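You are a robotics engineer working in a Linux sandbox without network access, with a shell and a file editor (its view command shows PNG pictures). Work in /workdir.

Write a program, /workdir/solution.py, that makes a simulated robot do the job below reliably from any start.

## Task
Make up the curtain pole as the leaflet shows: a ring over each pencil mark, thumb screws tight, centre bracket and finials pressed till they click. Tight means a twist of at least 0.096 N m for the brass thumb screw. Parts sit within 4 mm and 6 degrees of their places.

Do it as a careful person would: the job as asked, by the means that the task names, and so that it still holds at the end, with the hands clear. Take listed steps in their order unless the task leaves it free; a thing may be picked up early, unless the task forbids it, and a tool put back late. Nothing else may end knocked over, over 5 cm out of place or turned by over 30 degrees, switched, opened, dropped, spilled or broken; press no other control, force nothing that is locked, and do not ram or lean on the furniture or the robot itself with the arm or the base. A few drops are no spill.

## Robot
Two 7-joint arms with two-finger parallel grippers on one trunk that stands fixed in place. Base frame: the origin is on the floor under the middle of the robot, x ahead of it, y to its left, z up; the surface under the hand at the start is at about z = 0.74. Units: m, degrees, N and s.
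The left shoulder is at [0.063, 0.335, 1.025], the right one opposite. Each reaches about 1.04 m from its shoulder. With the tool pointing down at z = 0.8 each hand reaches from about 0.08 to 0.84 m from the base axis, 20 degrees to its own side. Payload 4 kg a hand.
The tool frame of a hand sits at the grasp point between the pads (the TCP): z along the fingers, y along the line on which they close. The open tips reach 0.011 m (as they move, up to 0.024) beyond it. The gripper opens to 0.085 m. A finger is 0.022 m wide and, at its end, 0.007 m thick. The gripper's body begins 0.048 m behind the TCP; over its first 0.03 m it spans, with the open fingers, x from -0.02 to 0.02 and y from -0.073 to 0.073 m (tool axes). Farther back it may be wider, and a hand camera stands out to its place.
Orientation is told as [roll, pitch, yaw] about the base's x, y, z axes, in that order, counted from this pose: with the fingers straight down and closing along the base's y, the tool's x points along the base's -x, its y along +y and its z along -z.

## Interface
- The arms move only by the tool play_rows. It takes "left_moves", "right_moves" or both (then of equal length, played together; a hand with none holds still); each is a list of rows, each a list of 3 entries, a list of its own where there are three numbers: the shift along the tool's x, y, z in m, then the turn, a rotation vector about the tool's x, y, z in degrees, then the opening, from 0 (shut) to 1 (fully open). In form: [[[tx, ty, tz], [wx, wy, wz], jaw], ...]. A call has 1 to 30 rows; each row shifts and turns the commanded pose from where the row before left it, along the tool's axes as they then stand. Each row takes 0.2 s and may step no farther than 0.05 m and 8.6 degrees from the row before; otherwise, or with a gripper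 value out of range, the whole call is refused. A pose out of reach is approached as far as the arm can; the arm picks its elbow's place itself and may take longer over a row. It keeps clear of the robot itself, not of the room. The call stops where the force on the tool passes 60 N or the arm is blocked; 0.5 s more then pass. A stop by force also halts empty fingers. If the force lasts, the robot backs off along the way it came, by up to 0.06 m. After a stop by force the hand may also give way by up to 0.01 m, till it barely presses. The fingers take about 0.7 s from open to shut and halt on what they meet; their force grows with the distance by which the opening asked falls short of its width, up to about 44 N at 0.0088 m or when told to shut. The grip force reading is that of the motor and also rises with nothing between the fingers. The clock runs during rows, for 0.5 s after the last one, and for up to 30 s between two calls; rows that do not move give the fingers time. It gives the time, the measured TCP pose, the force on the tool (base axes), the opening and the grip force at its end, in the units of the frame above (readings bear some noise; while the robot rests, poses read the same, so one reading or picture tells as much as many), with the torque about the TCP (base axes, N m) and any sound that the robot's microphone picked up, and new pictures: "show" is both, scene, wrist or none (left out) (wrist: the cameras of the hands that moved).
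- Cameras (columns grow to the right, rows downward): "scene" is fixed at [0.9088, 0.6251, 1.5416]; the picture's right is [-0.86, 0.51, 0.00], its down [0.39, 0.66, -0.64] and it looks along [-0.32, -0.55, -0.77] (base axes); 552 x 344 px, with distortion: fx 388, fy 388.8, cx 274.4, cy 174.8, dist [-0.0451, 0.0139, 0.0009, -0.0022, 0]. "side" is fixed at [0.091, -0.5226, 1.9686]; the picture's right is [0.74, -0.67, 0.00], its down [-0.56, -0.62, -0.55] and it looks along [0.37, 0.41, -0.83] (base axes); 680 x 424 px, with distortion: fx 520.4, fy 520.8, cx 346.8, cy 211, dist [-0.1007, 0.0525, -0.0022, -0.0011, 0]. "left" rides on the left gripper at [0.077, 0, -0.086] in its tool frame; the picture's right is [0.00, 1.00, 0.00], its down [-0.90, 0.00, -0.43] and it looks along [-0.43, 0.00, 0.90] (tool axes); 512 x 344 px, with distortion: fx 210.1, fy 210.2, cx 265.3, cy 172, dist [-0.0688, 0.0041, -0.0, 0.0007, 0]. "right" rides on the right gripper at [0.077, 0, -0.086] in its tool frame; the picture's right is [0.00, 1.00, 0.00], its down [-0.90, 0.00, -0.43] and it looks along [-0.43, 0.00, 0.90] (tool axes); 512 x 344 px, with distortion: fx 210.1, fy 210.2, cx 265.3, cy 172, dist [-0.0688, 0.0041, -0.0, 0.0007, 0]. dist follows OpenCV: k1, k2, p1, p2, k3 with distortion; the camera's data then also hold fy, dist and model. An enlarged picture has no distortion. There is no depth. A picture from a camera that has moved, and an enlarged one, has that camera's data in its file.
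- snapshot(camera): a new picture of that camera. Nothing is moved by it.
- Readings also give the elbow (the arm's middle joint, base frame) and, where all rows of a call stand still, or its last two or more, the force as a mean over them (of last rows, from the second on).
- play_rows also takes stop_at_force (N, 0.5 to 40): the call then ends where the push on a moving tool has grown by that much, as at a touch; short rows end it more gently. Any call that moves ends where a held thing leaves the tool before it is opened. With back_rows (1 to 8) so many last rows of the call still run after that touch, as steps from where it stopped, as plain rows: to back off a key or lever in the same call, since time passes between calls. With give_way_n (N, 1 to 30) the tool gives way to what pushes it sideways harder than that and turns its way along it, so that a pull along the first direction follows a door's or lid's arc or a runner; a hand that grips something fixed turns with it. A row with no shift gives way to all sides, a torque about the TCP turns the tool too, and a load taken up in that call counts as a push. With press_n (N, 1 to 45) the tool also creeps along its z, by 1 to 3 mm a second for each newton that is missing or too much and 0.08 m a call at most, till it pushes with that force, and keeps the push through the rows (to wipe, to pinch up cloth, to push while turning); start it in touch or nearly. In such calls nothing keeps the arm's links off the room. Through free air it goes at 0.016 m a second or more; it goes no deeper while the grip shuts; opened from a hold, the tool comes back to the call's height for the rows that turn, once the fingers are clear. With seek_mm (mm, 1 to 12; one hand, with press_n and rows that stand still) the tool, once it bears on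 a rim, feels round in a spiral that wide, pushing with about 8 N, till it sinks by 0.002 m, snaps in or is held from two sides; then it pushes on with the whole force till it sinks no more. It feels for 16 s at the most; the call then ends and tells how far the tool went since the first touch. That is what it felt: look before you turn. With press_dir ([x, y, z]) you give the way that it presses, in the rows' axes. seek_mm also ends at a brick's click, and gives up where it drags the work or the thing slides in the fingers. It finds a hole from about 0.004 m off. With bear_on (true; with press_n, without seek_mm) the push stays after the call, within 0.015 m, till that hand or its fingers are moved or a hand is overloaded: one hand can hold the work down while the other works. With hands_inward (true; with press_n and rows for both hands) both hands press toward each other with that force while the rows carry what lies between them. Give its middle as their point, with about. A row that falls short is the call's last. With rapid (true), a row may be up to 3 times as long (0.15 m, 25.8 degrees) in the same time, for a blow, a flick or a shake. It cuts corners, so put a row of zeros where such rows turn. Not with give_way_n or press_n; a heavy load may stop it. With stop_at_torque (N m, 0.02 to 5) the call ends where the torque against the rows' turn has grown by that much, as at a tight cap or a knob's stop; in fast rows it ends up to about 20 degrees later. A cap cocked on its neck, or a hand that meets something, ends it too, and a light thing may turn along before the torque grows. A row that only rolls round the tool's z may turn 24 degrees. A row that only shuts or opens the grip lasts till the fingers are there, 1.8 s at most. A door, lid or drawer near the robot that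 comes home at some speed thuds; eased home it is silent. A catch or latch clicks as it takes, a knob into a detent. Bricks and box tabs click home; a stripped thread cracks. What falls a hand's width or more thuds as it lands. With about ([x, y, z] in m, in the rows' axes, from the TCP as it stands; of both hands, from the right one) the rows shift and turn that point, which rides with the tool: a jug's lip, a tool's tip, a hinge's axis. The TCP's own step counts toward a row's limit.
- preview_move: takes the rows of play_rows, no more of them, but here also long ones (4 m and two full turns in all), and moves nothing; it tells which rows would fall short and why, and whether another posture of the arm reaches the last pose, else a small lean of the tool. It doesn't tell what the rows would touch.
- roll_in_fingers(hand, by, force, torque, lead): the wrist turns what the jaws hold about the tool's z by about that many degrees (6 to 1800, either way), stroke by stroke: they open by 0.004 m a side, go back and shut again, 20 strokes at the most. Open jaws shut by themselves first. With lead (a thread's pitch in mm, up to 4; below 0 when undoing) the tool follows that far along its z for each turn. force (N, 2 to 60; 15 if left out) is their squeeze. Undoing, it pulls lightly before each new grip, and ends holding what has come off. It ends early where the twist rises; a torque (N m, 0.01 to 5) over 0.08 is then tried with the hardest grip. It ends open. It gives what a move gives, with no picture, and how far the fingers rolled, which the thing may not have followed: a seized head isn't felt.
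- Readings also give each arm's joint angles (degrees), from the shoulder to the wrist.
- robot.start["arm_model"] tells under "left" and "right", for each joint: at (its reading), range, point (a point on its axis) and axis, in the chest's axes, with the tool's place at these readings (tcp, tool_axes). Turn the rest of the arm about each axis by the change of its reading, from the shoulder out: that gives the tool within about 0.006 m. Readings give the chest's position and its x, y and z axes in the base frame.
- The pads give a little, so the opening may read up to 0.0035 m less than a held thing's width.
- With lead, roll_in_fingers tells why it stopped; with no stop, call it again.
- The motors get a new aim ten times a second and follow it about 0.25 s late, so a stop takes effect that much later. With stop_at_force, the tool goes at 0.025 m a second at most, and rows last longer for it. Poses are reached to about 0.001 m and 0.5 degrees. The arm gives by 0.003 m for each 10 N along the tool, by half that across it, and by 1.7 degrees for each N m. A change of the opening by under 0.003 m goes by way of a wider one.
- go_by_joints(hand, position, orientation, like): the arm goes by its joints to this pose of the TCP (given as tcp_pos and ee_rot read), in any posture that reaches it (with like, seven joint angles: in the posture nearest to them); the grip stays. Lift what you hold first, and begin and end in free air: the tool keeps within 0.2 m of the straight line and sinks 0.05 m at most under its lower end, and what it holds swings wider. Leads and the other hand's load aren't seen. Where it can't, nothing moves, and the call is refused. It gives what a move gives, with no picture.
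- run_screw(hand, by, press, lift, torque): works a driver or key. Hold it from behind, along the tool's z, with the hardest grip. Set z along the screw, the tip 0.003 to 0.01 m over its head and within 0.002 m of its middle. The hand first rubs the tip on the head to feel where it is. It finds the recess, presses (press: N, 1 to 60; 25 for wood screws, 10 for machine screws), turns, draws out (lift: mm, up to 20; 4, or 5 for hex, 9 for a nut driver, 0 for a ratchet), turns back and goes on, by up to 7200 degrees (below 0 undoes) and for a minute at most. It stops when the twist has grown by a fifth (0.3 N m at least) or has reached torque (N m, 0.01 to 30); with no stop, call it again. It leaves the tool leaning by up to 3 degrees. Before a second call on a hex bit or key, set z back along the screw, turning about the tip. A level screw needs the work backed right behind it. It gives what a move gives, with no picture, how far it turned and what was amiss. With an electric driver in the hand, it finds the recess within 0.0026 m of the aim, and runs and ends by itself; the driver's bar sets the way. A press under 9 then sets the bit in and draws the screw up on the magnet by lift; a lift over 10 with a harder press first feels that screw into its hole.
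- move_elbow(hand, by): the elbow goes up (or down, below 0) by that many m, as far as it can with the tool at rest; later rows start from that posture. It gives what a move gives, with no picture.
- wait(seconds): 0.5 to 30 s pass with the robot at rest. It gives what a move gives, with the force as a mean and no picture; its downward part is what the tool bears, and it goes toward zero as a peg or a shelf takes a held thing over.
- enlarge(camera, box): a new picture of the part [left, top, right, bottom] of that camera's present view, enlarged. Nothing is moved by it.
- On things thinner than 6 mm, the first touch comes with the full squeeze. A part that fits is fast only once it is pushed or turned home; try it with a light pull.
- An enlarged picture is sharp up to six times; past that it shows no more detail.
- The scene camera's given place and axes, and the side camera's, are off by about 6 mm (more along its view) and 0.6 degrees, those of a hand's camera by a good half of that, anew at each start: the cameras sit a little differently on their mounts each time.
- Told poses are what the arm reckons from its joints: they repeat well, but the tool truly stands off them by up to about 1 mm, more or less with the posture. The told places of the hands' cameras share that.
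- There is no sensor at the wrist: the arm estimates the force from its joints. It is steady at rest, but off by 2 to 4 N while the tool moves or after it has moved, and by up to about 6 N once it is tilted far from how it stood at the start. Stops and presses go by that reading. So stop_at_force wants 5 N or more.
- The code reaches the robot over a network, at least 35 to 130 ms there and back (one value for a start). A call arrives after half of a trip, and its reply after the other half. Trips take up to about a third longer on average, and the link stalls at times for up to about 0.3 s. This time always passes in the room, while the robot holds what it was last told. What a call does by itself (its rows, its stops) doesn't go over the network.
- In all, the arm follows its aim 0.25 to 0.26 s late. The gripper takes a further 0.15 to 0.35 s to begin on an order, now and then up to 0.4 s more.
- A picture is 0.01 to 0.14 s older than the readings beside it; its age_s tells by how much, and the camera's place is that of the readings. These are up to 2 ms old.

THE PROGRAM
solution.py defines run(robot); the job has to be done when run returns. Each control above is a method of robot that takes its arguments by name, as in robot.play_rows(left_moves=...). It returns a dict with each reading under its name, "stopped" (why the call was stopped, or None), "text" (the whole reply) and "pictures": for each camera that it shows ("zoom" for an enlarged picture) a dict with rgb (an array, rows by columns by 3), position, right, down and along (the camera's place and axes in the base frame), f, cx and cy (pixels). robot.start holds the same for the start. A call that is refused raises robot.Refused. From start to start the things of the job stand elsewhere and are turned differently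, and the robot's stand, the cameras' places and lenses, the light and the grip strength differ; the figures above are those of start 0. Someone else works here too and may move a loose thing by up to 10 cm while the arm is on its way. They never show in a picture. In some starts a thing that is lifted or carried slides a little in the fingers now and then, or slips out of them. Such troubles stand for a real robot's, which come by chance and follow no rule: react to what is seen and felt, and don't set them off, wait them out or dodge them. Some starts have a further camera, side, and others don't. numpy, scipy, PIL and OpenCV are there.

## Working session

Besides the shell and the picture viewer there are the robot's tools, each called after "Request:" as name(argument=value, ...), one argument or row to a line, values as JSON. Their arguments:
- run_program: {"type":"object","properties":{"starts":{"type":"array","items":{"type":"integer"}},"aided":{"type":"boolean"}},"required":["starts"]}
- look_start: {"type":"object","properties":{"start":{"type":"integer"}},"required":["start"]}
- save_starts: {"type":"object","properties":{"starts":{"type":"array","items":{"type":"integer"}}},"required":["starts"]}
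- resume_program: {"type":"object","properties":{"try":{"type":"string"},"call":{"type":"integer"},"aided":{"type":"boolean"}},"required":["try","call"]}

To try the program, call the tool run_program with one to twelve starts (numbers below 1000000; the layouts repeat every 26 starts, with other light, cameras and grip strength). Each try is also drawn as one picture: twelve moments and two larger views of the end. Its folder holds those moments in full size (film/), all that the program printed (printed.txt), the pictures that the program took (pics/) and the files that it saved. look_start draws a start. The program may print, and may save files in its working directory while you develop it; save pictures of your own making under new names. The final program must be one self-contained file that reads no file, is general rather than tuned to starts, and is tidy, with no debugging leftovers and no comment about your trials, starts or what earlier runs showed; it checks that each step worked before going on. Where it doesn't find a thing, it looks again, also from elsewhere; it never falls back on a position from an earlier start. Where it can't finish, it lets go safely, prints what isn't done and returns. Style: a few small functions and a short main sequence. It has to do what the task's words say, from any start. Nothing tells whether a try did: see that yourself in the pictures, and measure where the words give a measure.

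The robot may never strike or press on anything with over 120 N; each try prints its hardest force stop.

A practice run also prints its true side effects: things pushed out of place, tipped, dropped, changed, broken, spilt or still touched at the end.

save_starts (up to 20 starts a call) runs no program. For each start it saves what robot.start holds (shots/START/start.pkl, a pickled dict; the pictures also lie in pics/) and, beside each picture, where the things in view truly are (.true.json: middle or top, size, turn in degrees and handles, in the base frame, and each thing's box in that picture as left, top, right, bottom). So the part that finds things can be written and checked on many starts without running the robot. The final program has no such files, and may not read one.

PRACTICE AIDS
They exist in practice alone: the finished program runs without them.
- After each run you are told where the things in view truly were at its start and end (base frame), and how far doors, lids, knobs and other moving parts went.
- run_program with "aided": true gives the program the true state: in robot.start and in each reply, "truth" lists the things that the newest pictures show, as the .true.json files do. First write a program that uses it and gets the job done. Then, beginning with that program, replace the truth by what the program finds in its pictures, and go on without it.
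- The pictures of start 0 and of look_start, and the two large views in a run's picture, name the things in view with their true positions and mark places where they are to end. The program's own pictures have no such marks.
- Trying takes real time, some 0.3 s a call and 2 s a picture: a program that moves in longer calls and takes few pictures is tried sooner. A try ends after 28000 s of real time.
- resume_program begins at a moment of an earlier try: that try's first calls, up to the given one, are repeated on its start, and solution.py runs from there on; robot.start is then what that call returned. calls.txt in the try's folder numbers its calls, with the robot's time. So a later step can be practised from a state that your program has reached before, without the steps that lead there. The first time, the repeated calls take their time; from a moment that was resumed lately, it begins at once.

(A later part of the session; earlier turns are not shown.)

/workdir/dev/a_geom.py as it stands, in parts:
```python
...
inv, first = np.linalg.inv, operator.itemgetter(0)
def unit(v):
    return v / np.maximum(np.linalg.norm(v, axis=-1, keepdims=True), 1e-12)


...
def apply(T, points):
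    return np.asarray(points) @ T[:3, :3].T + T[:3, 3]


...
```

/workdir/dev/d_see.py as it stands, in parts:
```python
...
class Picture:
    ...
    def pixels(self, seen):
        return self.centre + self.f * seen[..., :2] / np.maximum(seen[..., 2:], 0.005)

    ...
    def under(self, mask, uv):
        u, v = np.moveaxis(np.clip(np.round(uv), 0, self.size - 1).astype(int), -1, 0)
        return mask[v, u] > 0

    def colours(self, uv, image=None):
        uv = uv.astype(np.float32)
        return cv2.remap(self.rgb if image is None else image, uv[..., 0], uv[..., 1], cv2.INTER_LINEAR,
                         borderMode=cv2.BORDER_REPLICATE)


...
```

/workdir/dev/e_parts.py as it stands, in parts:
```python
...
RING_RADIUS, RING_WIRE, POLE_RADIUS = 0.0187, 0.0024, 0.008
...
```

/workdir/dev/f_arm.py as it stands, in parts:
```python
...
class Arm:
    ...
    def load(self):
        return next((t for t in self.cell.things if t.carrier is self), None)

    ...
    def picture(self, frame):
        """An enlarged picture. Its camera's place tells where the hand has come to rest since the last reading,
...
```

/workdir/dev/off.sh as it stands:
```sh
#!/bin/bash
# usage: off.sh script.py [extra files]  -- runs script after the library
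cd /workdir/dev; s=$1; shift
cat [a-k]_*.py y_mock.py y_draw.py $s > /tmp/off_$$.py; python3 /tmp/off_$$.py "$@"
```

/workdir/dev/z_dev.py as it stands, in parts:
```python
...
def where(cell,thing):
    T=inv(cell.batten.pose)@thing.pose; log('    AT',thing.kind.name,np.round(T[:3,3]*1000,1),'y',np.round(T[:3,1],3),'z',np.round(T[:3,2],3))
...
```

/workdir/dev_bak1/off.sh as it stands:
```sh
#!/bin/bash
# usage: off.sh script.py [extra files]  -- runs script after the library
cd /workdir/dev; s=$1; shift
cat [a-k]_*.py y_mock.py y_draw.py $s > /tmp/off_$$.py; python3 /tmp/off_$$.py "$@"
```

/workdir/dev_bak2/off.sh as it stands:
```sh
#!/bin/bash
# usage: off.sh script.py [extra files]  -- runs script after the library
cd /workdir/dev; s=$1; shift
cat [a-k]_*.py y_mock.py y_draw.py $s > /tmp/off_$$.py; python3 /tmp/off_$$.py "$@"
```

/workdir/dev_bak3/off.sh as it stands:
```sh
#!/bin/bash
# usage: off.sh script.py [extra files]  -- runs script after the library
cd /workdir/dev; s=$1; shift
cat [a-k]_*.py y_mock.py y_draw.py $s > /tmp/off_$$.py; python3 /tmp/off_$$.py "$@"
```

```bash
cd /workdir/dev; cat d_see.py; cat a_geom.py | sed -n 1,80p
```

```text
# ---------------------------------------------------------------- fitting outlines to pictures

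DARK, WARM = np.array([2.2, 0, -1.6]), np.array([-1.0, 0, 1.0])   # how log colour changes on leaving a part


class Picture:
    """An undistorted picture of a hand camera, with the hand's own outline as a blind region."""

    def __init__(self, data, arm):
        self.rgb = data["rgb"].astype(np.float32)
        self.f, self.centre = data["f"], np.array([data["cx"], data["cy"]])
        self.size = np.array(self.rgb.shape[1::-1])
        self.arm, self.tool = arm, arm.pose
        self.blind = np.zeros(self.rgb.shape[:2], np.uint8)
        self.paint(hand_solids(arm.gap), self.tool, 0.001, self.blind)
        self.paint(hand_solids(arm.other.gap), arm.other.pose, 0.003, self.blind)

    @property
    def view(self):
        """Takes base coordinates to the camera's."""
        return inv(self.tool @ self.arm.camera)

    def pixels(self, seen):
        return self.centre + self.f * seen[..., :2] / np.maximum(seen[..., 2:], 0.005)

    def paint(self, solids, T, margin=0.0, onto=None):
        mask = np.zeros_like(self.blind) if onto is None else onto
        for solid in solids:
            seen = apply(self.view @ T, solid)
            if seen[:, 2].max() > 0.01:
                hull = cv2.convexHull(np.clip(self.pixels(seen), -20000, 20000).astype(np.float32))
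                hull = np.round(hull * 8).astype(np.int32)
                cv2.fillConvexPoly(mask, hull, 1, shift=3)
                grow = int(2 * margin * self.f / max(seen[:, 2].mean(), 0.05))
                if grow:
                    cv2.polylines(mask, [hull], True, 1, grow, shift=3)
        return mask

    def surround(self, thing):
        """Note what else may hide a thing, and where something as dark as it is lies behind it."""
        others = [t for t in self.arm.cell.things if t is not thing]
        self.screens, self.murk = boxes_of(others), np.zeros_like(self.blind)
        for other in others:
            self.paint(other.kind.dark, other.pose, onto=self.murk)

    def hidden(self, points):
        """Which points (base frame) lie behind other things."""
        frames, halves = self.screens
        eye = inv(self.view)[:3, 3]
        rays = (points - eye - 0.001 * unit(points - eye)) @ np.swapaxes(frames[:, :3, :3], 1, 2) + 1e-12
        start = (frames[:, :3, :3] @ eye + frames[:, :3, 3])[:, None]
        enter, leave = np.sort([(s * halves[:, None] - start) / rays for s in (-1, 1)], axis=0)
        return (np.maximum(enter.max(2), 0) < np.minimum(leave.min(2), 1)).any(0)

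    def inside(self, uv, border=2):
        return ((uv > border) & (uv < self.size - 1 - border)).all(-1)

    def under(self, mask, uv):
        u, v = np.moveaxis(np.clip(np.round(uv), 0, self.size - 1).astype(int), -1, 0)
        return mask[v, u] > 0

    def colours(self, uv, image=None):
        uv = uv.astype(np.float32)
        return cv2.remap(self.rgb if image is None else image, uv[..., 0], uv[..., 1], cv2.INTER_LINEAR,
                         borderMode=cv2.BORDER_REPLICATE)


def hull_outline(picture, solid, M, spacing):
    """Points of a solid on its outline in the picture, and the outward normals there; M takes it to the camera."""
    uv = picture.pixels(apply(M, solid))
    ring = cv2.convexHull(uv.astype(np.float32), returnPoints=False)[:, 0]
    ring = np.append(ring, ring[0])
    steps = np.diff(uv[ring], axis=0)
    run = np.r_[0, np.cumsum(np.linalg.norm(steps, axis=1))]
    at = np.arange(spacing / 2, run[-1], max(spacing, run[-1] / 1500))
    edge = np.searchsorted(run, at) - 1
    share = ((at - run[edge]) / np.diff(run)[edge])[:, None]
    return (1 - share) * solid[ring[edge]] + share * solid[ring[edge + 1]], unit(steps[edge, ::-1] * (1, -1))


def outline(picture, layers, T, spacing=4.0):
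    """The visible outline of a model at T: model points, their normals in the picture, and colour cues."""
    M = picture.view @ T
    found = [(np.zeros((0, 3)), np.zeros((0, 2)), np.zeros((0, 3)))]
    for cue, solids, hiders in layers:
        mask = picture.paint(solids + hiders, T) | picture.blind | picture.murk * (cue is DARK)
        for solid in solids:
            if apply(M, solid)[:, 2].min() < 0.02:
                continue
            points, normals = hull_outline(picture, solid, M, spacing)
            uv = picture.pixels(apply(M, points))
            keep = picture.inside(uv, 4) & ~picture.under(mask, uv + 2.5 * normals)
            keep &= ~picture.under(picture.blind, uv - 2 * normals)
            found.append((points[keep], normals[keep], np.tile(cue, (keep.sum(), 1))))
    return [np.vstack(column) for column in zip(*found)]


def find_edges(picture, uv, normals, cues, reach):
    """Offset along each normal of the best edge within reach (pixels), and whether it is a clear one."""
    steps = np.arange(-np.ceil(reach) - 4, np.ceil(reach) + 4.1, 0.5)
    line = uv[:, None] + steps[None, :, None] * normals[:, None]
    sideways = normals[:, None, ::-1] * (1, -1)
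    profile = sum(picture.colours(line + k * sideways) for k in (-1.2, 0, 1.2)) / 3
    level = np.einsum("nsc,nc->ns", np.log(profile + 10), cues)
    rise = ndimage.gaussian_filter1d(level, 1.0, axis=1)
    rise = rise[:, 11:-5] - rise[:, 5:-11]
    best = 8 + (np.minimum(rise, 0.5 + 0.2 * rise) * np.exp(-0.5 * (steps[8:-8] / reach) ** 2)).argmax(1)
    rows = np.arange(len(uv))[:, None]
    window = profile[rows, best[:, None] + np.arange(-6, 7)]
    within, beyond = window[:, :3].mean(1), window[:, -3:].mean(1)
    change = beyond - within
    share = np.einsum("nsc,nc->ns", window[:, 2:-2] - within[:, None], change)
    share = np.clip(share / (np.sum(change ** 2, axis=1, keepdims=True) + 1e-6), 0, 1)
    offset = steps[best] + 2.25 - 0.5 * share.sum(1)
    return offset, rise[rows[:, 0], best - 8] > 0.12


def match(picture, layers, T, reach):
    """Pairs of model points and the edge points seen for them within reach (metres), and how many were sought."""
    points, normals, cues = outline(picture, layers, T)
    shown = ~picture.hidden(apply(T, points))
    points, normals, cues = points[shown], normals[shown], cues[shown]
    if not len(points):
        return points, normals, np.zeros((0, 2)), 0
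    seen = apply(picture.view @ T, points)
    uv = picture.pixels(seen)
    offset, clear = find_edges(picture, uv, normals, cues, max(2.0, reach * picture.f / np.median(seen[:, 2])))
    return points[clear], normals[clear], (uv + offset[:, None] * normals)[clear], len(points)


def misfits(picture, M, points, normals, edges):
    """Distances of the edges from the outline, in metres at the thing."""
    seen = apply(M, points)
    return np.sum((picture.pixels(seen) - edges) * normals, axis=1) * seen[:, 2] / picture.f


def solve(residuals, x, spread, noise):
    """Robust Gauss-Newton steps on x, which is held to zero as firmly as its spread says."""
    for _ in range(4):
        r = residuals(x)
        J = np.column_stack([(residuals(x + 1e-5 * e) - r) / 1e-5 for e in np.eye(len(x))])
        w = 0.1 / (noise * (1 + (r / noise) ** 2)) ** 2
        x = x - np.linalg.solve(J.T * w @ J + np.diag(spread ** -2.0), J.T * w @ r + x / spread ** 2)
    return x


def narrowing(reach):
    return [r for r in (0.02, 0.012, 0.007, 0.004, 0.002) if r <= reach] + [0.001, 0.001]


def in_si(spread):
    return np.maximum(np.r_[np.array(spread[:3]) / 1000, np.radians(spread[3:])], 1e-7)


def fit(pictures, thing, spread, reach, frame=None, slack=0.0006):
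    """Move a thing's model until its outline lies on the edges. The spread (3 x mm, 3 x degrees) says how free it is
    in the given frame. Gives the pose, the share of the outline that agrees within the slack, and its number of points."""
    frame = thing.pose if frame is None else frame
    local = inv(frame) @ thing.pose
    for picture in pictures:
        picture.surround(thing)
    views = [p.view @ frame for p in pictures]
    grain = min(np.linalg.norm(apply(V @ local, thing.kind.middle)) / p.f for p, V in zip(pictures, views))
    x = np.zeros(6)

    def residuals(x):
        T = twist(x) @ local
        return np.concatenate([misfits(p, V @ T, *m[:3]) for p, V, m in zip(pictures, views, pairs)])

    for reach in narrowing(reach):
        pairs = [match(p, thing.kind.layers, frame @ twist(x) @ local, reach) for p in pictures]
        x = solve(residuals, x, in_si(spread), max(0.4 * reach, 0.7 * grain))
    sought = sum(m[3] for m in pairs)
    return frame @ twist(x) @ local, np.sum(np.abs(residuals(x)) < max(slack, 1.2 * grain)) / max(sought, 1), sought


def calibrate(cell, pictures):
    """Fit the batten and the mounts of both hand cameras together."""
    batten, arms = cell.batten, list(cell.arms.values())
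    start = batten.pose
    for picture in pictures:
        picture.surround(batten)
    spread = np.r_[in_si((10, 10, 0.5, 0.05, 0.05, 3)), np.tile(in_si((3, 3, 4, 0.4, 0.4, 0.4)), 2)]
    x = np.zeros(18)

    def residuals(x):
        batten.pose = start @ twist(x[:6])
        for arm, change in zip(arms, x[6:].reshape(2, 6)):
            arm.camera = CAMERA_AS_TOLD @ twist(change)
        return np.concatenate([misfits(p, p.view @ batten.pose, *m[:3]) for p, m in zip(pictures, pairs)] + [[]])

    pairs = []
    for reach in [0.012] + narrowing(0.012):
        residuals(x)
        pairs = [match(p, BATTEN.layers, batten.pose, reach) for p in pictures]
        x = solve(residuals, x, spread, max(0.4 * reach, 0.0005))
    return np.sum(np.abs(residuals(x)) < 0.001) / max(sum(m[3] for m in pairs), 1)
import collections
import contextlib
import copy
import functools
import itertools
import operator

import cv2
import numpy as np
from scipy import ndimage
from scipy.spatial import ConvexHull
from scipy.spatial.distance import cdist
from scipy.spatial.transform import Rotation

# ---------------------------------------------------------------- poses (4 x 4 matrices, metres and degrees)

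X, Y, Z = np.eye(3)
TOOL_DOWN = np.diag([-1.0, 1.0, -1.0])
inv, first = np.linalg.inv, operator.itemgetter(0)


def unit(v):
    return v / np.maximum(np.linalg.norm(v, axis=-1, keepdims=True), 1e-12)


def pose(p=(0, 0, 0), R=np.eye(3)):
    T = np.eye(4)
    T[:3, :3], T[:3, 3] = R, p
    return T


def shift(x=0.0, y=0.0, z=0.0):
    return pose((x, y, z))


def turn(axis, degrees):
    return pose(R=Rotation.from_rotvec(np.asarray(axis) * degrees, degrees=True).as_matrix())


def twist(v):
    """Pose from a shift (m) and a rotation vector (rad)."""
    return pose(v[:3], Rotation.from_rotvec(v[3:]).as_matrix())


def apply(T, points):
    return np.asarray(points) @ T[:3, :3].T + T[:3, 3]


def standing(x, y, z, yaw=0.0):
    return shift(x, y, z) @ turn(Z, yaw)


def yaw_of(T):
    return np.degrees(np.arctan2(T[1, 0], T[0, 0]))


def rotvec(R):
    return Rotation.from_matrix(R[:3, :3]).as_rotvec(degrees=True)


def apart(A, B):
    """Distance and angle between two poses."""
    return np.linalg.norm(A[:3, 3] - B[:3, 3]), np.linalg.norm(rotvec(inv(A) @ B))


def angle(u, v):
    return np.degrees(np.arccos(np.clip(unit(u) @ unit(v), -1, 1)))


def between(A, B, s):
    """The pose a share s of the straight way from A to B."""
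    R = A[:3, :3] @ Rotation.from_rotvec(s * rotvec(inv(A) @ B), degrees=True).as_matrix()
    return pose(A[:3, 3] + s * (B[:3, 3] - A[:3, 3]), R)


def leaning(heading, lean):
    """Tool orientation: camera uppermost, fingers leaning from straight down toward a heading."""
    return turn(Z, heading) @ turn(Y, -lean) @ turn(X, 180)
```

```bash
cd /workdir/dev; cat > y_seam2.txt <<'E'
import re,glob,os
def log(*a): pass
def dips(picture,T,half=64):
    eye = apply(inv(picture.view @ T), (0, 0, 0))
    a = np.arctan2(eye[0], eye[2]) + np.radians(np.arange(-half, half+.1, 0.5))
    out = np.c_[np.sin(a), 0 * a, np.cos(a)]
    side = unit(out * (out @ eye - RING_RADIUS)[:, None] + Y * eye[1])
    across = np.cross(side, np.cross(Y, out))
    skin = np.stack([RING_RADIUS * out + RING_WIRE * unit(side + k * across) for k in np.linspace(-0.5, 0.5, 5)])
    uv = picture.pixels(apply(picture.view @ T, skin))
    level = np.log(picture.colours(uv)[..., :2].sum(2) + 10)
    dip = np.median((ndimage.grey_closing(level, (1, 11)) - level) * ~picture.under(picture.blind, uv), axis=0)
    return np.degrees(a),dip
res=[]
for run in sys.argv[1:]:
    F=pickle.load(open(f'/workdir/runs/{run}/fits.pkl','rb')); k=-1; last=[]
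    for l in open(f'/workdir/runs/{run}/log.txt'):
        if l.startswith('    fit '):
            k+=1
            if F[k][1]=='ring':
                if last and last[-1][0]!=F[k][0]: last=[]
                last.append((F[k][0],float(re.search(r'q=([\d.]+)',l)[1])+0.05*(not last),F[k][3]))
        if l.startswith('    seam'):
            name,q,T=max(last,key=lambda x:x[1]); p=load(f'/workdir/runs/{run}/{name[0]}.pkl'); a,d=dips(p,T); i=d.argmax()
            o=np.where(np.abs(a-a[i])>5,d,0); j=o.argmax()
            res.append((run[4:],name[0],float(l.split()[1]),float(l.split()[2]),round(a[i],1),round(float(d[i]),2),round(a[j]-a[len(a)//2]),round(float(o[j]),2),round(a[i]-a[len(a)//2])))
pickle.dump(res,open('/tmp/seam.pkl','wb'))
r=np.array([x[2:] for x in res]); print(len(r),'best',np.quantile(r[:,3],[0,.01,.05,.25,.5]),'second',np.quantile(r[:,5],[.5,.9,.99,1]))
for x in res:
    if abs(x[2]-x[4])>1.6 or x[7]>0.11 or x[5]<0.17: print(*x)
E
OMP_NUM_THREADS=1 ./off.sh y_seam2.txt $(cd ../runs; ls -d 03[5-7]*) | head -90
```

```text
745 best [0.06   0.1544 0.252  0.48   0.66  ] second [0.09 0.21 0.32 0.43]
start238 p0501 0.5 0.94 0.1 1.04 -54 0.24 -6
start238 p0506 0.0 0.89 -0.3 1.03 -53 0.17 -6
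start238 p0528 0.0 1.2 -0.1 0.9 -54 0.17 -6
start238 p0547 0.5 0.82 0.1 0.92 -54 0.32 -6
start238 p0567 1.5000000000000002 0.99 1.6 1.03 -53 0.2 -4
start238 p0572 -1.0 1.09 -0.9 0.83 -50 0.16 -6
start238 p0592 0.0 1.24 -0.3 1.01 -50 0.2 -6
start238 p0614 2.0 1.26 1.9 1.19 -52 0.42 -4
start238 p0619 -0.5 1.1 -0.6 1.04 -48 0.13 -4
start238 p0718 -0.5 0.44 -0.5 0.43 -50 0.13 14
start238 p0746 0.5 0.72 0.6 0.6 -50 0.2 -6
start238 p0813 0.0 0.71 0.4 0.69 -50 0.17 -6
start238 p1066 0.0 1.04 -0.4 0.95 -54 0.18 -6
start238 p1087 0.0 1.12 -0.2 1.0 -55 0.16 -6
start238 p1113 0.0 0.9 -0.2 1.18 -54 0.22 -6
start238 p1134 0.0 1.02 0.2 0.99 -54 0.14 -5
start238 p1157 0.5 0.93 0.2 1.31 -49 0.12 5
start238 p1187 1.0 0.69 1.1 0.71 -54 0.15 -5
start245 p0526 0.0 1.07 0.0 1.03 -52 0.15 -8
start245 p0592 1.0 1.27 0.7 1.07 -48 0.13 -6
start245 p0617 0.0 1.16 -0.2 1.24 -55 0.13 -7
start245 p0684 0.0 1.32 0.1 1.06 -57 0.16 -7
start245 p0731 2.0 0.96 1.9 0.9 -51 0.24 -4
start245 p0736 -1.0 0.82 -0.7 0.83 -52 0.25 -5
start245 p0771 0.0 0.89 -0.0 0.81 -48 0.12 6
start245 p1043 0.5 1.09 0.1 1.21 -52 0.17 -7
start245 p1086 -0.5 1.36 -0.6 1.28 -55 0.32 -7
start245 p1130 -0.5 1.36 -0.8 1.2 -53 0.18 -8
start245 p1158 0.0 0.96 -0.1 0.79 -50 0.15 -6
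start245 p1180 0.0 0.78 0.4 0.74 -56 0.15 -5
start245 p1225 0.5 0.75 0.8 1.11 -49 0.12 -5
start252 p0676 1.0 0.56 1.1 0.66 -49 0.15 -6
start252 p0746 0.0 0.8 -0.2 1.0 -56 0.2 -5
start252 p0751 0.0 0.72 0.4 0.77 -49 0.13 -5
start252 p0845 0.5 0.85 0.6 0.67 -48 0.12 7
start252 p1139 1.0 0.95 1.2 0.71 -54 0.13 8
start252 p1409 -0.5 1.0 -0.5 0.94 -51 0.17 -6
start257 p0760 0.5 1.28 0.2 0.88 -34 0.18 5
start257 p0780 1.5000000000000002 1.36 1.4 1.35 -35 0.16 -5
start257 p0785 -0.5 1.32 -0.6 1.29 -48 0.14 -6
start257 p0806 0.0 1.39 -0.3 1.01 -50 0.14 5
start257 p0825 0.0 0.91 -0.2 1.5 -40 0.16 5
start257 p0846 2.0 1.17 1.9 0.91 -32 0.24 -4
start257 p0851 2.0 1.33 1.9 1.41 -27 0.21 -2
start257 p0903 0.0 0.84 0.1 0.83 -50 0.17 14
start257 p0908 0.0 0.88 0.0 0.87 -50 0.21 14
start257 p0931 -5.5 1.25 -5.8 1.06 54 0.19 0
start257 p0950 -0.5 0.84 -0.5 0.87 -48 0.12 -8
start257 p0955 -1.5000000000000002 1.34 -1.6 1.21 -50 0.15 -10
start257 p1199 0.5 1.21 0.5 1.08 -55 0.18 6
start257 p1220 0.5 1.53 0.3 1.44 -54 0.13 6
start238 p0195 1.5000000000000002 0.9 1.7 1.03 -52 0.32 -4
start238 p0200 -0.5 0.87 -0.1 0.86 -53 0.17 -4
start238 p0206 -0.5 0.91 -0.6 1.11 -54 0.2 -6
start238 p0223 0.5 1.22 0.3 1.09 -49 0.22 -6
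start238 p0244 1.0 0.77 0.7 0.95 -48 0.21 -5
start238 p0251 -3.0000000000000004 0.95 -3.3 1.08 -52 0.15 -8
start238 p0267 0.5 0.9 0.3 1.08 -49 0.23 -6
start238 p0271 -0.5 1.0 -0.2 0.76 -54 0.13 -5
start238 p0287 1.5000000000000002 1.15 1.4 1.09 -52 0.43 -4
start238 p0292 -1.0 0.87 -0.7 0.86 -48 0.19 -4
start238 p0299 -1.0 1.05 -1.2 0.96 -50 0.24 -6
start238 p0316 -1.0 0.96 -0.8 0.97 -49 0.12 -6
start238 p0323 -2.0 1.19 -1.7 0.83 -38 0.12 -8
start238 p0339 -0.5 1.05 -0.4 0.9 -50 0.17 -6
start238 p0343 0.0 1.07 0.1 1.11 -49 0.21 -6
start238 p0363 0.0 1.02 0.1 1.02 -48 0.12 -5
start238 p0380 1.5000000000000002 1.06 1.5 1.07 -51 0.26 -4
start238 p0385 0.0 0.87 -0.0 0.87 -47 0.28 -4
start238 p0391 -1.0 0.89 -1.0 0.88 -48 0.24 -5
start238 p0410 0.0 0.85 0.1 0.88 -48 0.23 -6
start238 p0414 0.0 1.2 -0.0 1.19 -49 0.26 -6
start238 p0430 0.0 0.91 0.3 1.07 -48 0.22 -5
start238 p0434 0.0 0.82 0.3 1.2 -48 0.22 -5
start238 p0451 0.0 0.94 0.1 0.99 -48 0.18 -6
start238 p0455 0.5 1.1 0.2 0.94 -54 0.2 -6
start238 p0504 0.0 0.52 0.3 0.69 -51 0.17 -7
start238 p0512 0.0 0.66 0.3 0.69 -51 0.2 -7
start238 p0530 0.0 0.72 -0.3 0.69 -50 0.2 -8
start238 p0537 -2.5 0.76 -2.3 0.72 -53 0.12 -10
start238 p0556 0.0 0.7 -0.0 0.75 -51 0.18 -7
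start238 p0560 0.0 0.71 0.0 0.76 -51 0.23 -8
start238 p0611 -0.5 0.85 -0.5 0.83 -50 0.16 -7
start238 p0635 0.0 0.66 0.0 0.66 -50 0.17 -7
start238 p0640 0.0 0.62 -0.0 0.62 -51 0.17 -7
start238 p0658 0.5 0.66 0.1 0.59 -50 0.15 -7
start238 p0662 0.0 0.7 -0.3 0.73 -50 0.17 -7
start238 p0778 -35.0 0.14 -54.7 0.14 -26 0.02 -32
start238 p0783 -35.0 0.14 -55.1 0.09 27 0.04 -32
```

```bash
cd /workdir/dev; python3 - <<'E'
import pickle,numpy as np
res=pickle.load(open('/tmp/seam.pkl','rb'))
for x in res:
    if abs(x[2]-x[4])>1.6 or x[5]<0.2: print(*x)
r=np.array([x[2:] for x in res])
# second peak by its position in the window
for lo in range(-65,65,10):
    m=(r[:,4]>=lo)&(r[:,4]<lo+10)
    if m.any(): print(lo,m.sum(),r[m,5].max().round(2),np.quantile(r[m,5],.9).round(2))
E
```

```text
start252 p1369 -7.0 0.22 -6.9 0.19 -64 0.08 25
start252 p1392 9.5 0.17 9.4 0.18 -64 0.03 40
start238 p0778 -35.0 0.14 -54.7 0.14 -26 0.02 -32
start238 p0783 -35.0 0.14 -55.1 0.09 27 0.04 -32
start238 p0791 -35.0 0.14 -51.5 0.07 -64 0.07 -29
start238 p0795 -35.0 0.11 -96.4 0.09 -19 0.07 -64
start238 p0806 -19.5 0.05 51.2 0.33 -50 0.15 44
start238 p0810 -20.0 0.08 -43.7 0.33 43 0.32 -52
start238 p0815 -35.0 0.09 -95.0 0.26 -17 0.07 -64
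start238 p0826 -35.0 0.1 46.8 0.3 -50 0.24 40
start238 p0830 -22.0 0.08 48.1 0.35 -54 0.21 40
start238 p0835 -35.0 0.11 -95.1 0.07 -22 0.04 -64
start238 p0846 -24.000000000000004 0.05 47.4 0.37 -48 0.15 40
start238 p0852 -28.0 0.05 45.6 0.36 -49 0.25 38
start238 p0857 -35.0 0.12 -95.2 0.06 -27 0.03 -64
start252 p0408 -9.5 0.2 -9.1 0.17 -64 0.07 22
start275 p0473 -35.0 0.05 -40.2 0.39 -53 0.1 -36
start275 p0478 4.0 0.05 -39.6 0.39 -52 0.11 -35
start275 p0487 -8.5 0.06 -44.5 0.15 -4 0.09 -40
start275 p0492 -35.0 0.07 -42.9 0.66 -64 0.08 -12
start275 p0505 -27.0 0.05 -42.7 0.39 -50 0.12 -38
start275 p0514 -34.5 0.04 -45.6 0.29 -50 0.11 -41
start275 p0516 -35.0 0.04 -46.6 0.62 14 0.08 -42
start275 p0521 -34.5 0.06 -44.2 0.82 -64 0.07 -13
start275 p0533 -34.0 0.04 -44.3 0.26 -54 0.08 -40
start275 p0540 -33.0 0.05 -43.8 0.26 -50 0.13 -39
start275 p0545 -35.0 0.05 -44.5 0.69 -24 0.07 -13
start275 p0558 10.5 0.06 -44.6 0.26 -34 0.06 -39
start275 p0566 10.0 0.06 -45.1 0.41 -50 0.08 -40
start275 p0571 -35.0 0.06 -44.5 0.81 -64 0.1 -14
start275 p0923 -35.0 0.05 -37.6 0.45 -30 0.14 -4
start275 p0928 -35.0 0.09 -38.2 0.47 -30 0.08 -4
start275 p0937 -35.0 0.07 -38.2 0.62 -25 0.07 -4
start275 p0945 -33.5 0.18 -95.4 0.33 -2 0.22 -64
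start275 p0956 -35.0 0.27 -46.3 0.14 -36 0.1 -53
start275 p0965 -2.0 0.16 -1.9 0.19 -54 0.16 -43
start275 p1045 -35.0 0.57 -35.4 0.18 -64 0.07 -5
start275 p1071 -5.0 0.25 -4.7 0.18 -64 0.03 26
start283 p0314 -6.5 0.16 -6.4 0.16 -20 0.09 25
-65 167 0.3 0.1
-55 338 0.43 0.23
-45 26 0.24 0.16
-35 54 0.26 0.17
-25 106 0.19 0.1
-15 7 0.11 0.09
-5 12 0.22 0.14
5 4 0.1 0.09
15 3 0.07 0.06
25 5 0.06 0.06
35 7 0.32 0.18
45 2 0.19 0.18
55 14 0.09 0.07
```

```bash
cd /workdir/dev; grep -n "def crowding" -A8 f_arm.py; for L in ../runs/0[23]*/log.txt; do grep -n "^TROUBLE.*\(left the tool\|does not hold\|shifted\)" $L | while IFS=: read n rest; do echo "== $L $rest" | cut -c1-200; head -$n $L | grep "^  #\|PLAN" | tail -5 | cut -c1-130; done; done
```

```text
30:def crowding(gaps):
31-    """A cost for passing this close to things; infinite where something would be touched."""
32-    return np.inf if gaps.min() < 0.0008 else np.sum((np.clip(0.01 - gaps, 0, None) / 0.005) ** 2)
33-
34-
35-class Cell:
36-    """The robot and all that is known of the table."""
37-
38-    def __init__(self, robot):
== ../runs/029_start138/log.txt TROUBLE right thumb screw stopped (right hand): the held thing left the tool; the commanded pose is now the measured one ['fit_screw:1642', 'start_screw:1552', 'fetch:1
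  #386 614.2 pl r1  [0.6003 -0.376 0.7682] [-0.2 -35.0 90.0] F [1.7 -0.5 0.4]  g 0.0343 0.0   
  #387 615.4 pl r1  [0.6003 -0.376 0.7682] [-0.2 -35.0 90.0] F [1.84 -0.16 0.38]  g 0.0196 28.5   
  #389 616.8 pl r4  [0.5998 -0.3765 0.8279] [-0.1 -34.9 90.0] F [2.3 -0.9 -0.5]  g 0.0196 28.8   
  #390 618.4 go r0  [0.5799 -0.3769 0.9904] [-0.2 -34.7 89.9] F [1.9 0.1 -0.6]  g 0.0 17.3 [-30, 40, -13, 70, -24, 84, -65]  {'hea
  #391 619.3 go r0  [0.58 -0.3767 0.9902] [-0.3 -34.8 89.9] F [2.7 0.5 -0.1]  g 0.0 21.3 [-30, 40, -13, 70, -25, 84, -65] stopped 
== ../runs/031_start168/log.txt TROUBLE right end bracket stopped (right hand): the held thing left the tool; the commanded pose is now the measured one ['fit_end_bracket:1854', 'fetch:1425', 'carry:1
  #519 825.5 pl r1  [0.6397 -0.3992 0.8] [0.0 70.2 -90.2] F [0.15 -1.14 0.93]  g 0.0275 0.0   
  #520 826.9 pl r4  [0.64 -0.3318 0.7759] [0.0 70.3 -90.1] F [-0.2 -1.2 1.0]  g 0.0275 0.0   
  #522 828.3 pl r1  [0.6401 -0.3322 0.7761] [0.0 70.2 -90.1] F [0.39 -0.72 0.78]  g 0.0141 30.1   
  #524 829.8 pl r4  [0.6403 -0.3319 0.8372] [0.3 70.6 -90.0] F [1.1 -1.5 3.7]  g 0.0143 2.6   
  #525 830.9 go r0  [0.6414 -0.334 0.8592] [1.0 70.2 -89.3] F [0.0 -1.0 1.8]  g 0.0 24.4 [-42, 79, -43, 54, -22, 84, 118] stopped 
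== ../runs/033_start212/log.txt TROUBLE left half pole the left hand does not hold the part ['fit_pole:1766', 'slide_in:1714', 'check_grip:1389']
  #226 404.1 pl l1  [0.7884 0.191 0.8438] [-11.1 29.4 83.9] F [-1.5 -0.7 -1.3]  g 0.0152 32.5   
  #227 405.9 pl l10 {'stop_at_force': 14} [0.7905 0.1855 0.8391] [-10.9 28.2 84.7] F [-1.7 -0.6 -0.9]  g 0.0148 32.7  stopped in r
  #230 406.9 pl l1  [0.7892 0.1867 0.8432] [-11.4 28.7 84.4] F [-2.3 -1.4 -2.3]  g 0.0148 33.0   
  #233 408.8 pl l10 {'stop_at_force': 14} [0.7914 0.1833 0.8414] [-11.3 27.6 85.1] F [0.1 -0.3 -0.7]  g 0.0 27.0  stopped in row 5
  #235 410.2 pl r2  [0.8044 -0.1919 0.7973] [0.6 20.6 -148.8] F [1.0 -2.6 0.1]  g 0.0 26.8   
== ../runs/033_start227/log.txt TROUBLE left thumb screw the thumb screw has shifted in the fingers ['fit_screw:1872', 'start_screw:1777', 'fetch:1516', 'check_load:1417']
  #307 582.9 pl l1  [0.751 0.2734 0.7767] [-0.2 44.6 104.8] F [4.25 -1.28 3.06]  g 0.0196 21.0   
  #309 584.5 pl l4  [0.7507 0.273 0.8372] [-0.3 44.5 104.8] F [2.1 -0.7 0.2]  g 0.0196 20.8   
  #310 590.0 go l0  [0.738 0.1302 0.8241] [1.2 8.8 142.3] F [5.2 1.1 -0.7]  g 0.0196 21.3 [6, 63, -26, 47, 21, 65, 14]  
  #311 595.6 go l0  [0.7708 -0.0631 0.99] [0.1 44.9 -166.5] F [3.7 1.2 0.3]  g 0.0196 20.6 [33, 60, -30, 39, 69, 69, -76]  
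  #312 597.4 go l0  [0.7905 -0.0635 0.9292] [0.1 45.0 -166.5] F [1.8 0.7 -0.4]  g 0.0196 20.3 [33, 66, -29, 38, 72, 65, -78]  
== ../runs/033_start227/log.txt TROUBLE left thumb screw the thumb screw has shifted in the fingers ['fit_screw:1872', 'start_screw:1777', 'fetch:1516', 'check_load:1417']
  #399 751.7 pl l1  [0.6998 -0.0318 0.778] [0.0 41.8 90.0] F [2.47 1.37 1.6]  g 0.0196 20.9   
  #401 753.3 pl l4  [0.6998 -0.0312 0.838] [-0.1 41.8 89.9] F [2.9 -0.1 0.7]  g 0.0196 20.8   
  #402 758.3 go l0  [0.7088 -0.0336 0.8345] [-0.5 14.2 135.4] F [3.4 0.1 0.5]  g 0.0196 21.2 [17, 65, -33, 45, 30, 62, 4]  
  #403 763.4 go l0  [0.7708 -0.0622 0.9905] [-0.2 45.0 -166.2] F [4.8 4.5 -0.3]  g 0.0196 21.0 [33, 61, -30, 38, 70, 70, -76]  
  #404 764.5 go l0  [0.7914 -0.0626 0.9302] [-0.2 44.9 -166.2] F [5.1 2.7 -0.1]  g 0.0196 20.8 [33, 66, -28, 37, 70, 65, -78]  
== ../runs/035_start257/log.txt TROUBLE right thumb screw stopped (left hand): the held thing left the tool; the commanded pose is now the measured one ['fit_screw:1896', 'start_screw:1801', 'fetch:15
  #466 903.1 pl l1  [0.7587 0.184 0.7686] [0.2 -30.3 27.0] F [0.8 2.9 -2.0]  g 0.0344 0.0   
  #467 903.9 pl l1  [0.7581 0.1853 0.7685] [-0.1 -29.9 26.7] F [-0.1 3.0 -1.5]  g 0.0344 0.0   
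  #468 905.3 pl l1  [0.7581 0.1854 0.7688] [-0.1 -29.9 26.7] F [-0.84 4.05 -1.46]  g 0.0196 36.2   
  #470 906.9 pl l4  [0.7579 0.1849 0.8282] [-0.1 -29.8 26.7] F [1.1 4.0 -2.0]  g 0.0196 35.5   
  #471 909.6 go l0  [0.7443 0.1687 0.8345] [-1.5 -20.6 59.2] F [-1.1 2.9 -1.3]  g 0.0 26.1 [14, 64, -25, 46, 45, 74, 83] stopped (
== ../runs/036_start238/log.txt TROUBLE right ring 3 the right hand does not hold the part ['hang_ring:1939', 'fetch:1536', 'carry:1467', 'check_grip:1409']
  #675 971.7 pl r4  [0.5693 0.3471 0.804] [0.3 54.8 179.8] F [-0.8 -1.4 1.2]  g 0.0189 0.1   
  #677 972.7 pl r1  [0.568 0.3483 0.803] [0.4 54.9 179.9] F [-0.2 -2.4 0.2]  g 0.0189 0.1   
  #678 973.5 pl r1  [0.5682 0.3481 0.8029] [0.4 54.9 179.9] F [0.1 -1.4 0.1]  g 0.0189 0.1   
  #679 974.7 pl r1  [0.5677 0.3482 0.8034] [-0.5 54.9 179.2] F [-1.01 -1.47 0.28]  g 0.0048 26.7   
  #681 976.1 pl r4  [0.5673 0.3489 0.8631] [0.2 54.9 179.3] F [-0.9 -1.2 -0.5]  g 0.0 22.6   
== ../runs/036_start238/log.txt TROUBLE right ring 3 stopped (right hand): the held thing left the tool; the commanded pose is now the measured one ['recover:1525', 'overview_pictures:1161', 'above:11
  #677 972.7 pl r1  [0.568 0.3483 0.803] [0.4 54.9 179.9] F [-0.2 -2.4 0.2]  g 0.0189 0.1   
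  #678 973.5 pl r1  [0.5682 0.3481 0.8029] [0.4 54.9 179.9] F [0.1 -1.4 0.1]  g 0.0189 0.1   
  #679 974.7 pl r1  [0.5677 0.3482 0.8034] [-0.5 54.9 179.2] F [-1.01 -1.47 0.28]  g 0.0048 26.7   
  #681 976.1 pl r4  [0.5673 0.3489 0.8631] [0.2 54.9 179.3] F [-0.9 -1.2 -0.5]  g 0.0 22.6   
  #684 977.0 go r0  [0.5664 0.3499 0.8623] [0.2 54.9 179.5] F [-0.3 -0.1 1.7]  g 0.0 23.6 [68, 83, -11, 15, 67, 71, -86] stopped (
== ../runs/037_start270/log.txt TROUBLE right ring 1 stopped (right hand): the held thing left the tool; the commanded pose is now the measured one ['hang_ring:1947', 'fetch:1536', 'carry:1468', 'trav
  #528 805.6 pl r4  [0.5751 0.2008 0.7998] [0.0 29.9 -178.3] F [0.3 -1.2 0.3]  g 0.0188 0.1   
  #530 806.5 pl r1  [0.5743 0.2021 0.7996] [0.7 29.8 -178.8] F [1.3 -0.8 0.0]  g 0.0188 0.1   
  #531 807.7 pl r1  [0.5744 0.2005 0.7994] [0.7 29.8 -178.8] F [1.47 -0.4 0.01]  g 0.0048 39.8   
  #533 809.2 pl r4  [0.5744 0.2006 0.8595] [0.7 29.7 -178.8] F [0.4 0.0 0.3]  g 0.0048 40.0   
  #534 812.1 go r0  [0.7885 -0.1017 0.9236] [0.6 30.0 -176.0] F [2.6 -2.6 0.9]  g 0.0 35.3 [12, 51, -20, 60, 36, 46, -37] stopped 
== ../runs/037_start270/log.txt TROUBLE right ring 3 stopped (left hand): the held thing left the tool; the commanded pose is now the measured one ['hang_ring:1947', 'fetch:1536', 'carry:1468', 'trave
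  #851 1260.7 pl l1  [0.7727 0.0494 0.7643] [0.0 -34.4 -5.0] F [0.8 -0.1 -2.0]  g 0.056 0.0   
  #852 1261.5 pl l1  [0.7738 0.0494 0.7634] [0.0 -34.3 -5.0] F [0.8 -0.4 -1.9]  g 0.056 0.2   
  #853 1263.3 pl l1  [0.7743 0.0491 0.7644] [-0.2 -34.7 -4.8] F [-0.7 0.04 -0.83]  g 0.0416 42.3   
  #855 1264.8 pl l4  [0.7743 0.0491 0.8237] [-0.2 -34.7 -4.8] F [-0.4 0.0 -1.6]  g 0.0416 42.5   
  #856 1267.4 go l0  [0.5915 -0.2055 0.9807] [0.4 -35.3 -0.4] F [-1.8 -0.8 -1.3]  g 0.0036 1.9 [48, 54, -24, 46, 53, 70, 106] stop
```

```bash
cd /workdir/dev; cat m_drop.py; cat c_shape.py | sed -n 30,80p; ./off.sh y_seam.txt 037_start270 847 850 854; grep -n "CLOSER ring\|eyelet" ../runs/037_start270/log.txt | tail -22 | cut -c1-140;  sed -n "/^TROUBLE right ring 3 stopped/,/^TROUBLE right ring 3 the/p" ../runs/037_start270/log.txt | grep -v "^  #\|fit " | cut -c1-140
```

```text
def alltruth(cell):
    tt=[]
    for cam in ('scene','side'):
        if cam in cell.robot.start['pictures']:
            for t in cell.call('snapshot',camera=cam).get('truth') or []:
                if not any(o['name']==t['name'] and o['centre']==t['centre'] for o in tt): tt.append(t)
    return tt
@guarded
def run(robot):
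    cell=Cell(robot); get_ready(cell); save_state(cell,'1')
    rng=np.random.default_rng(int(abs(cell.batten.pose[1,3])*1e6))
    before=alltruth(cell)
    for n,kind in enumerate([RING,FINIAL,POLE,RING,END,SCREW,RING,CENTRE,FINIAL,POLE,RING]):
        try:
            ways=[Way(0.4*rank,arm,grip,None,UPRIGHT) for arm in cell.arms.values() for rank,grip in enumerate(kind.grips)]
            things=cell.loose(kind); way=way_from(t:=things[rng.integers(len(things))],t.pose,ways)
            arm=way.arm; grasp(way)
            arm.go(shift(z=0.06)@arm.aim,speed=0.08)
            if not holds(arm): log('REAL SLIP')
            arm.go(pose(np.r_[rng.normal(size=2)*0.006*(n%2),rng.uniform(0.002,0.02)])@arm.aim)
            arm.open_to(arm.grip.width+0.004); cell.things.remove(t); cell.call('wait',seconds=3); arm.park()
            now=alltruth(cell)
            log('DROP',kind.name,'from',np.round(t.middle*0+apply(way.thing.pose,kind.middle),3),[(x['name'].split()[-1],x['centre'],x['yaw'],x['tilt']) for x in now if not any(o['name']==x['name'] and np.allclose(o['centre'],x['centre'],atol=0.002) for o in before)],
                'GONE',[(x['name'].split()[-1],x['centre']) for x in before if not any(o['name']==x['name'] and np.allclose(o['centre'],x['centre'],atol=0.002) for o in now)])
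            before=now
        except Exception as e:
            log('ERR',kind.name,repr(e))
            for a in cell.arms.values():
                if a.load: cell.things.remove(a.load)
                back_off(a)
    overview_pictures(cell); save_state(cell,'end')
    pickle.dump(alltruth(cell),open('truth_end.pkl','wb'))
    return np.vstack([np.c_[np.full(len(flat), x), flat] for x in (-width / 2, width / 2)])


def tip_reach(gap):
    """How far the finger tips reach beyond the TCP at this opening."""
    return np.sqrt(0.0575 ** 2 - (gap / 2 - 0.0055) ** 2) - 0.033


def finger_links(gap):
    """(start, end, radius, width) of the links of the finger on the +y side."""
    y, tip = gap / 2, tip_reach(gap)
    knuckle = np.array([y + 0.0257, tip - 0.051])
    swing = 0.8 * (1 - gap / 0.085)
    crank = np.array([0.0306 + 0.0317 * np.cos(swing - 0.12), -0.0835 + 0.0317 * np.sin(swing - 0.12)])
    return [(np.array([y + 0.0037, tip - 0.0035]), np.array([y + 0.0037, tip - 0.034]), 0.0037, 0.022),
            (np.array([y + 0.009, tip - 0.013]), np.array([y + 0.009, tip - 0.043]), 0.005, 0.018),
            (np.array([y + 0.008, tip - 0.044]), knuckle, 0.007, 0.028),
            (np.array([y + 0.008, tip - 0.045]), np.array([0.0132, -0.0775]), 0.007, 0.039),
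            (knuckle, crank, 0.007, 0.028),
            (crank, np.array([0.0306, -0.0835]), 0.008, 0.028)]


def hand_solids(gap):
    links = [bar(*link) for link in finger_links(gap)]
    pad = box((0, 500 * gap + 3.5, 1000 * tip_reach(gap) - 18.75), (22, 7, 37.5))
    fingers = [pad] + links[1:]
    return fingers + [s * (1, -1, 1) for s in fingers] + [box((0, 0, -100), (62, 80, 72))]


@functools.lru_cache(None)
def hand_balls(gap):
    """The gripper, its camera and the wrist as balls (x, y, z, radius) in the tool frame."""
    balls = [(x, gap / 2 + 0.0035, tip_reach(gap), 0.0) for x in (-0.011, 0.011)]
    for start, end, radius, width in finger_links(gap):
        along = np.linspace(start, end, int(np.linalg.norm(end - start) / (1.6 * radius)) + 2)
        across = np.linspace(radius - width / 2, width / 2 - radius, max(2, int(width / (1.7 * radius))))
        balls += [(x, y, z, radius) for x in across for y, z in along]
    balls += [(x, -y, z, r) for x, y, z, r in balls]
    balls += [(x, y, -0.082, 0.02) for x in (-0.012, 0.012) for y in (-0.02, 0.02)]
    balls += [(0, 0, z, 0.046) for z in np.arange(-0.115, -0.32, -0.03)]
    balls += [(0.083, y, -0.098, 0.024) for y in (-0.008, 0.008)] + [(0.05, 0, -0.115, 0.02)]
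    balls += [(0.056, y, -0.17, 0.026) for y in (-0.025, 0.025)]
    return np.array(balls)


1054:    eyelet 320 0.11
1055:    CLOSER ring [0.609  0.235  0.7779] [-0.  1. -0.] [-0.  0.  1.]
1062:    eyelet 320 0.09
1063:    CLOSER ring [0.6083 0.2686 0.7779] [-0.03  1.   -0.  ] [-0.  0.  1.]
1101:    eyelet 250 0.33
1102:    CLOSER ring [0.7808 0.0438 0.7424] [ 0. -0.  1.] [-0.42  0.91  0.  ]
1614:    eyelet 305 0.08
1615:    CLOSER ring [0.6055 0.2529 0.7722] [-0.06  0.02  1.  ] [ 0.94 -0.35  0.06]
1761:    eyelet 55 0.1
1762:    CLOSER ring [0.6059 0.251  0.7709] [-0.05 -0.01  1.  ] [0.98 0.18 0.05]
1910:    eyelet 125 0.11
1911:    CLOSER ring [0.6105 0.2527 0.7726] [0.1  0.02 0.99] [-0.97 -0.23  0.11]
2059:    eyelet 45 0.11
2060:    CLOSER ring [0.6069 0.2542 0.7713] [ 0.08 -0.07 -0.99] [ 0.75 -0.66  0.1 ]
2208:    eyelet 120 0.13
2209:    CLOSER ring [0.6102 0.2531 0.7713] [0.1  0.06 0.99] [-0.86 -0.5   0.12]
TROUBLE right ring 3 stopped (left hand): the held thing left the tool; the commanded pose is now the measured one ['hang_ring:1947', 'fetch
STATE trouble856 call 856 time 1267.4 real 1849
    batten 0.8 [ 0.862 -0.11   0.758] False 0
    ring rack 0.93 [0.61  0.183 0.756] False 0
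    slots [0.03, 0.05, 0.03, 0.04, 0.03, 0.03]
    pole cradle 0.85 [ 0.68  -0.085  0.752] False 0
    slots [0.04, 0.04]
    screw block 0.93 [0.721 0.279 0.749] False 0
      askew 0.89 0.85
    end bracket 0.89 [ 0.772 -0.564  0.78 ] False 1
      askew 0.85 0.85
    end bracket 0.85 [ 0.668 -0.332  0.78 ] False 1
      askew 0.81 0.84
    finial 0.81 [ 0.703 -0.247  0.765] False 1
      askew 0.84 0.85
    finial 0.84 [ 0.652 -0.499  0.765] False 1
      askew 0.23 0.39
    ring 0.39 [0.611 0.252 0.773] True 0
      askew 0.75 0.7
    thumb screw 0.75 [0.62  0.05  0.751] False 1
      askew 0.73 0.71
    thumb screw 0.73 [0.637 0.35  0.751] True 3
    CLOSER end bracket [ 0.7715 -0.5644  0.7797] [-0.88  0.48 -0.  ] [-0.  0.  1.]
    CLOSER end bracket [ 0.6678 -0.3329  0.7798] [-0.49  0.87  0.  ] [0. 0. 1.]
    CLOSER finial [ 0.7031 -0.2479  0.7647] [-0.01  1.   -0.  ] [0. 0. 1.]
    CLOSER finial [ 0.6529 -0.4992  0.7647] [-0.  1. -0.] [0. 0. 1.]
    eyelet 305 0.08
    CLOSER ring [0.6055 0.2529 0.7722] [-0.06  0.02  1.  ] [ 0.94 -0.35  0.06]
    CLOSER thumb screw [0.6212 0.0492 0.751 ] [-0.  1.  0.] [-0. -0.  1.]
    CLOSER thumb screw [0.637  0.3492 0.751 ] [0. 1. 0.] [ 0. -0.  1.]
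  PLAN ring left grip 8 40.9 RELAY
TROUBLE right ring 3 the ring is not where it was ['hang_ring:1947', 'fetch:1536', 'carry:1465', 'grasp:1430', 'close_on:1415']
```

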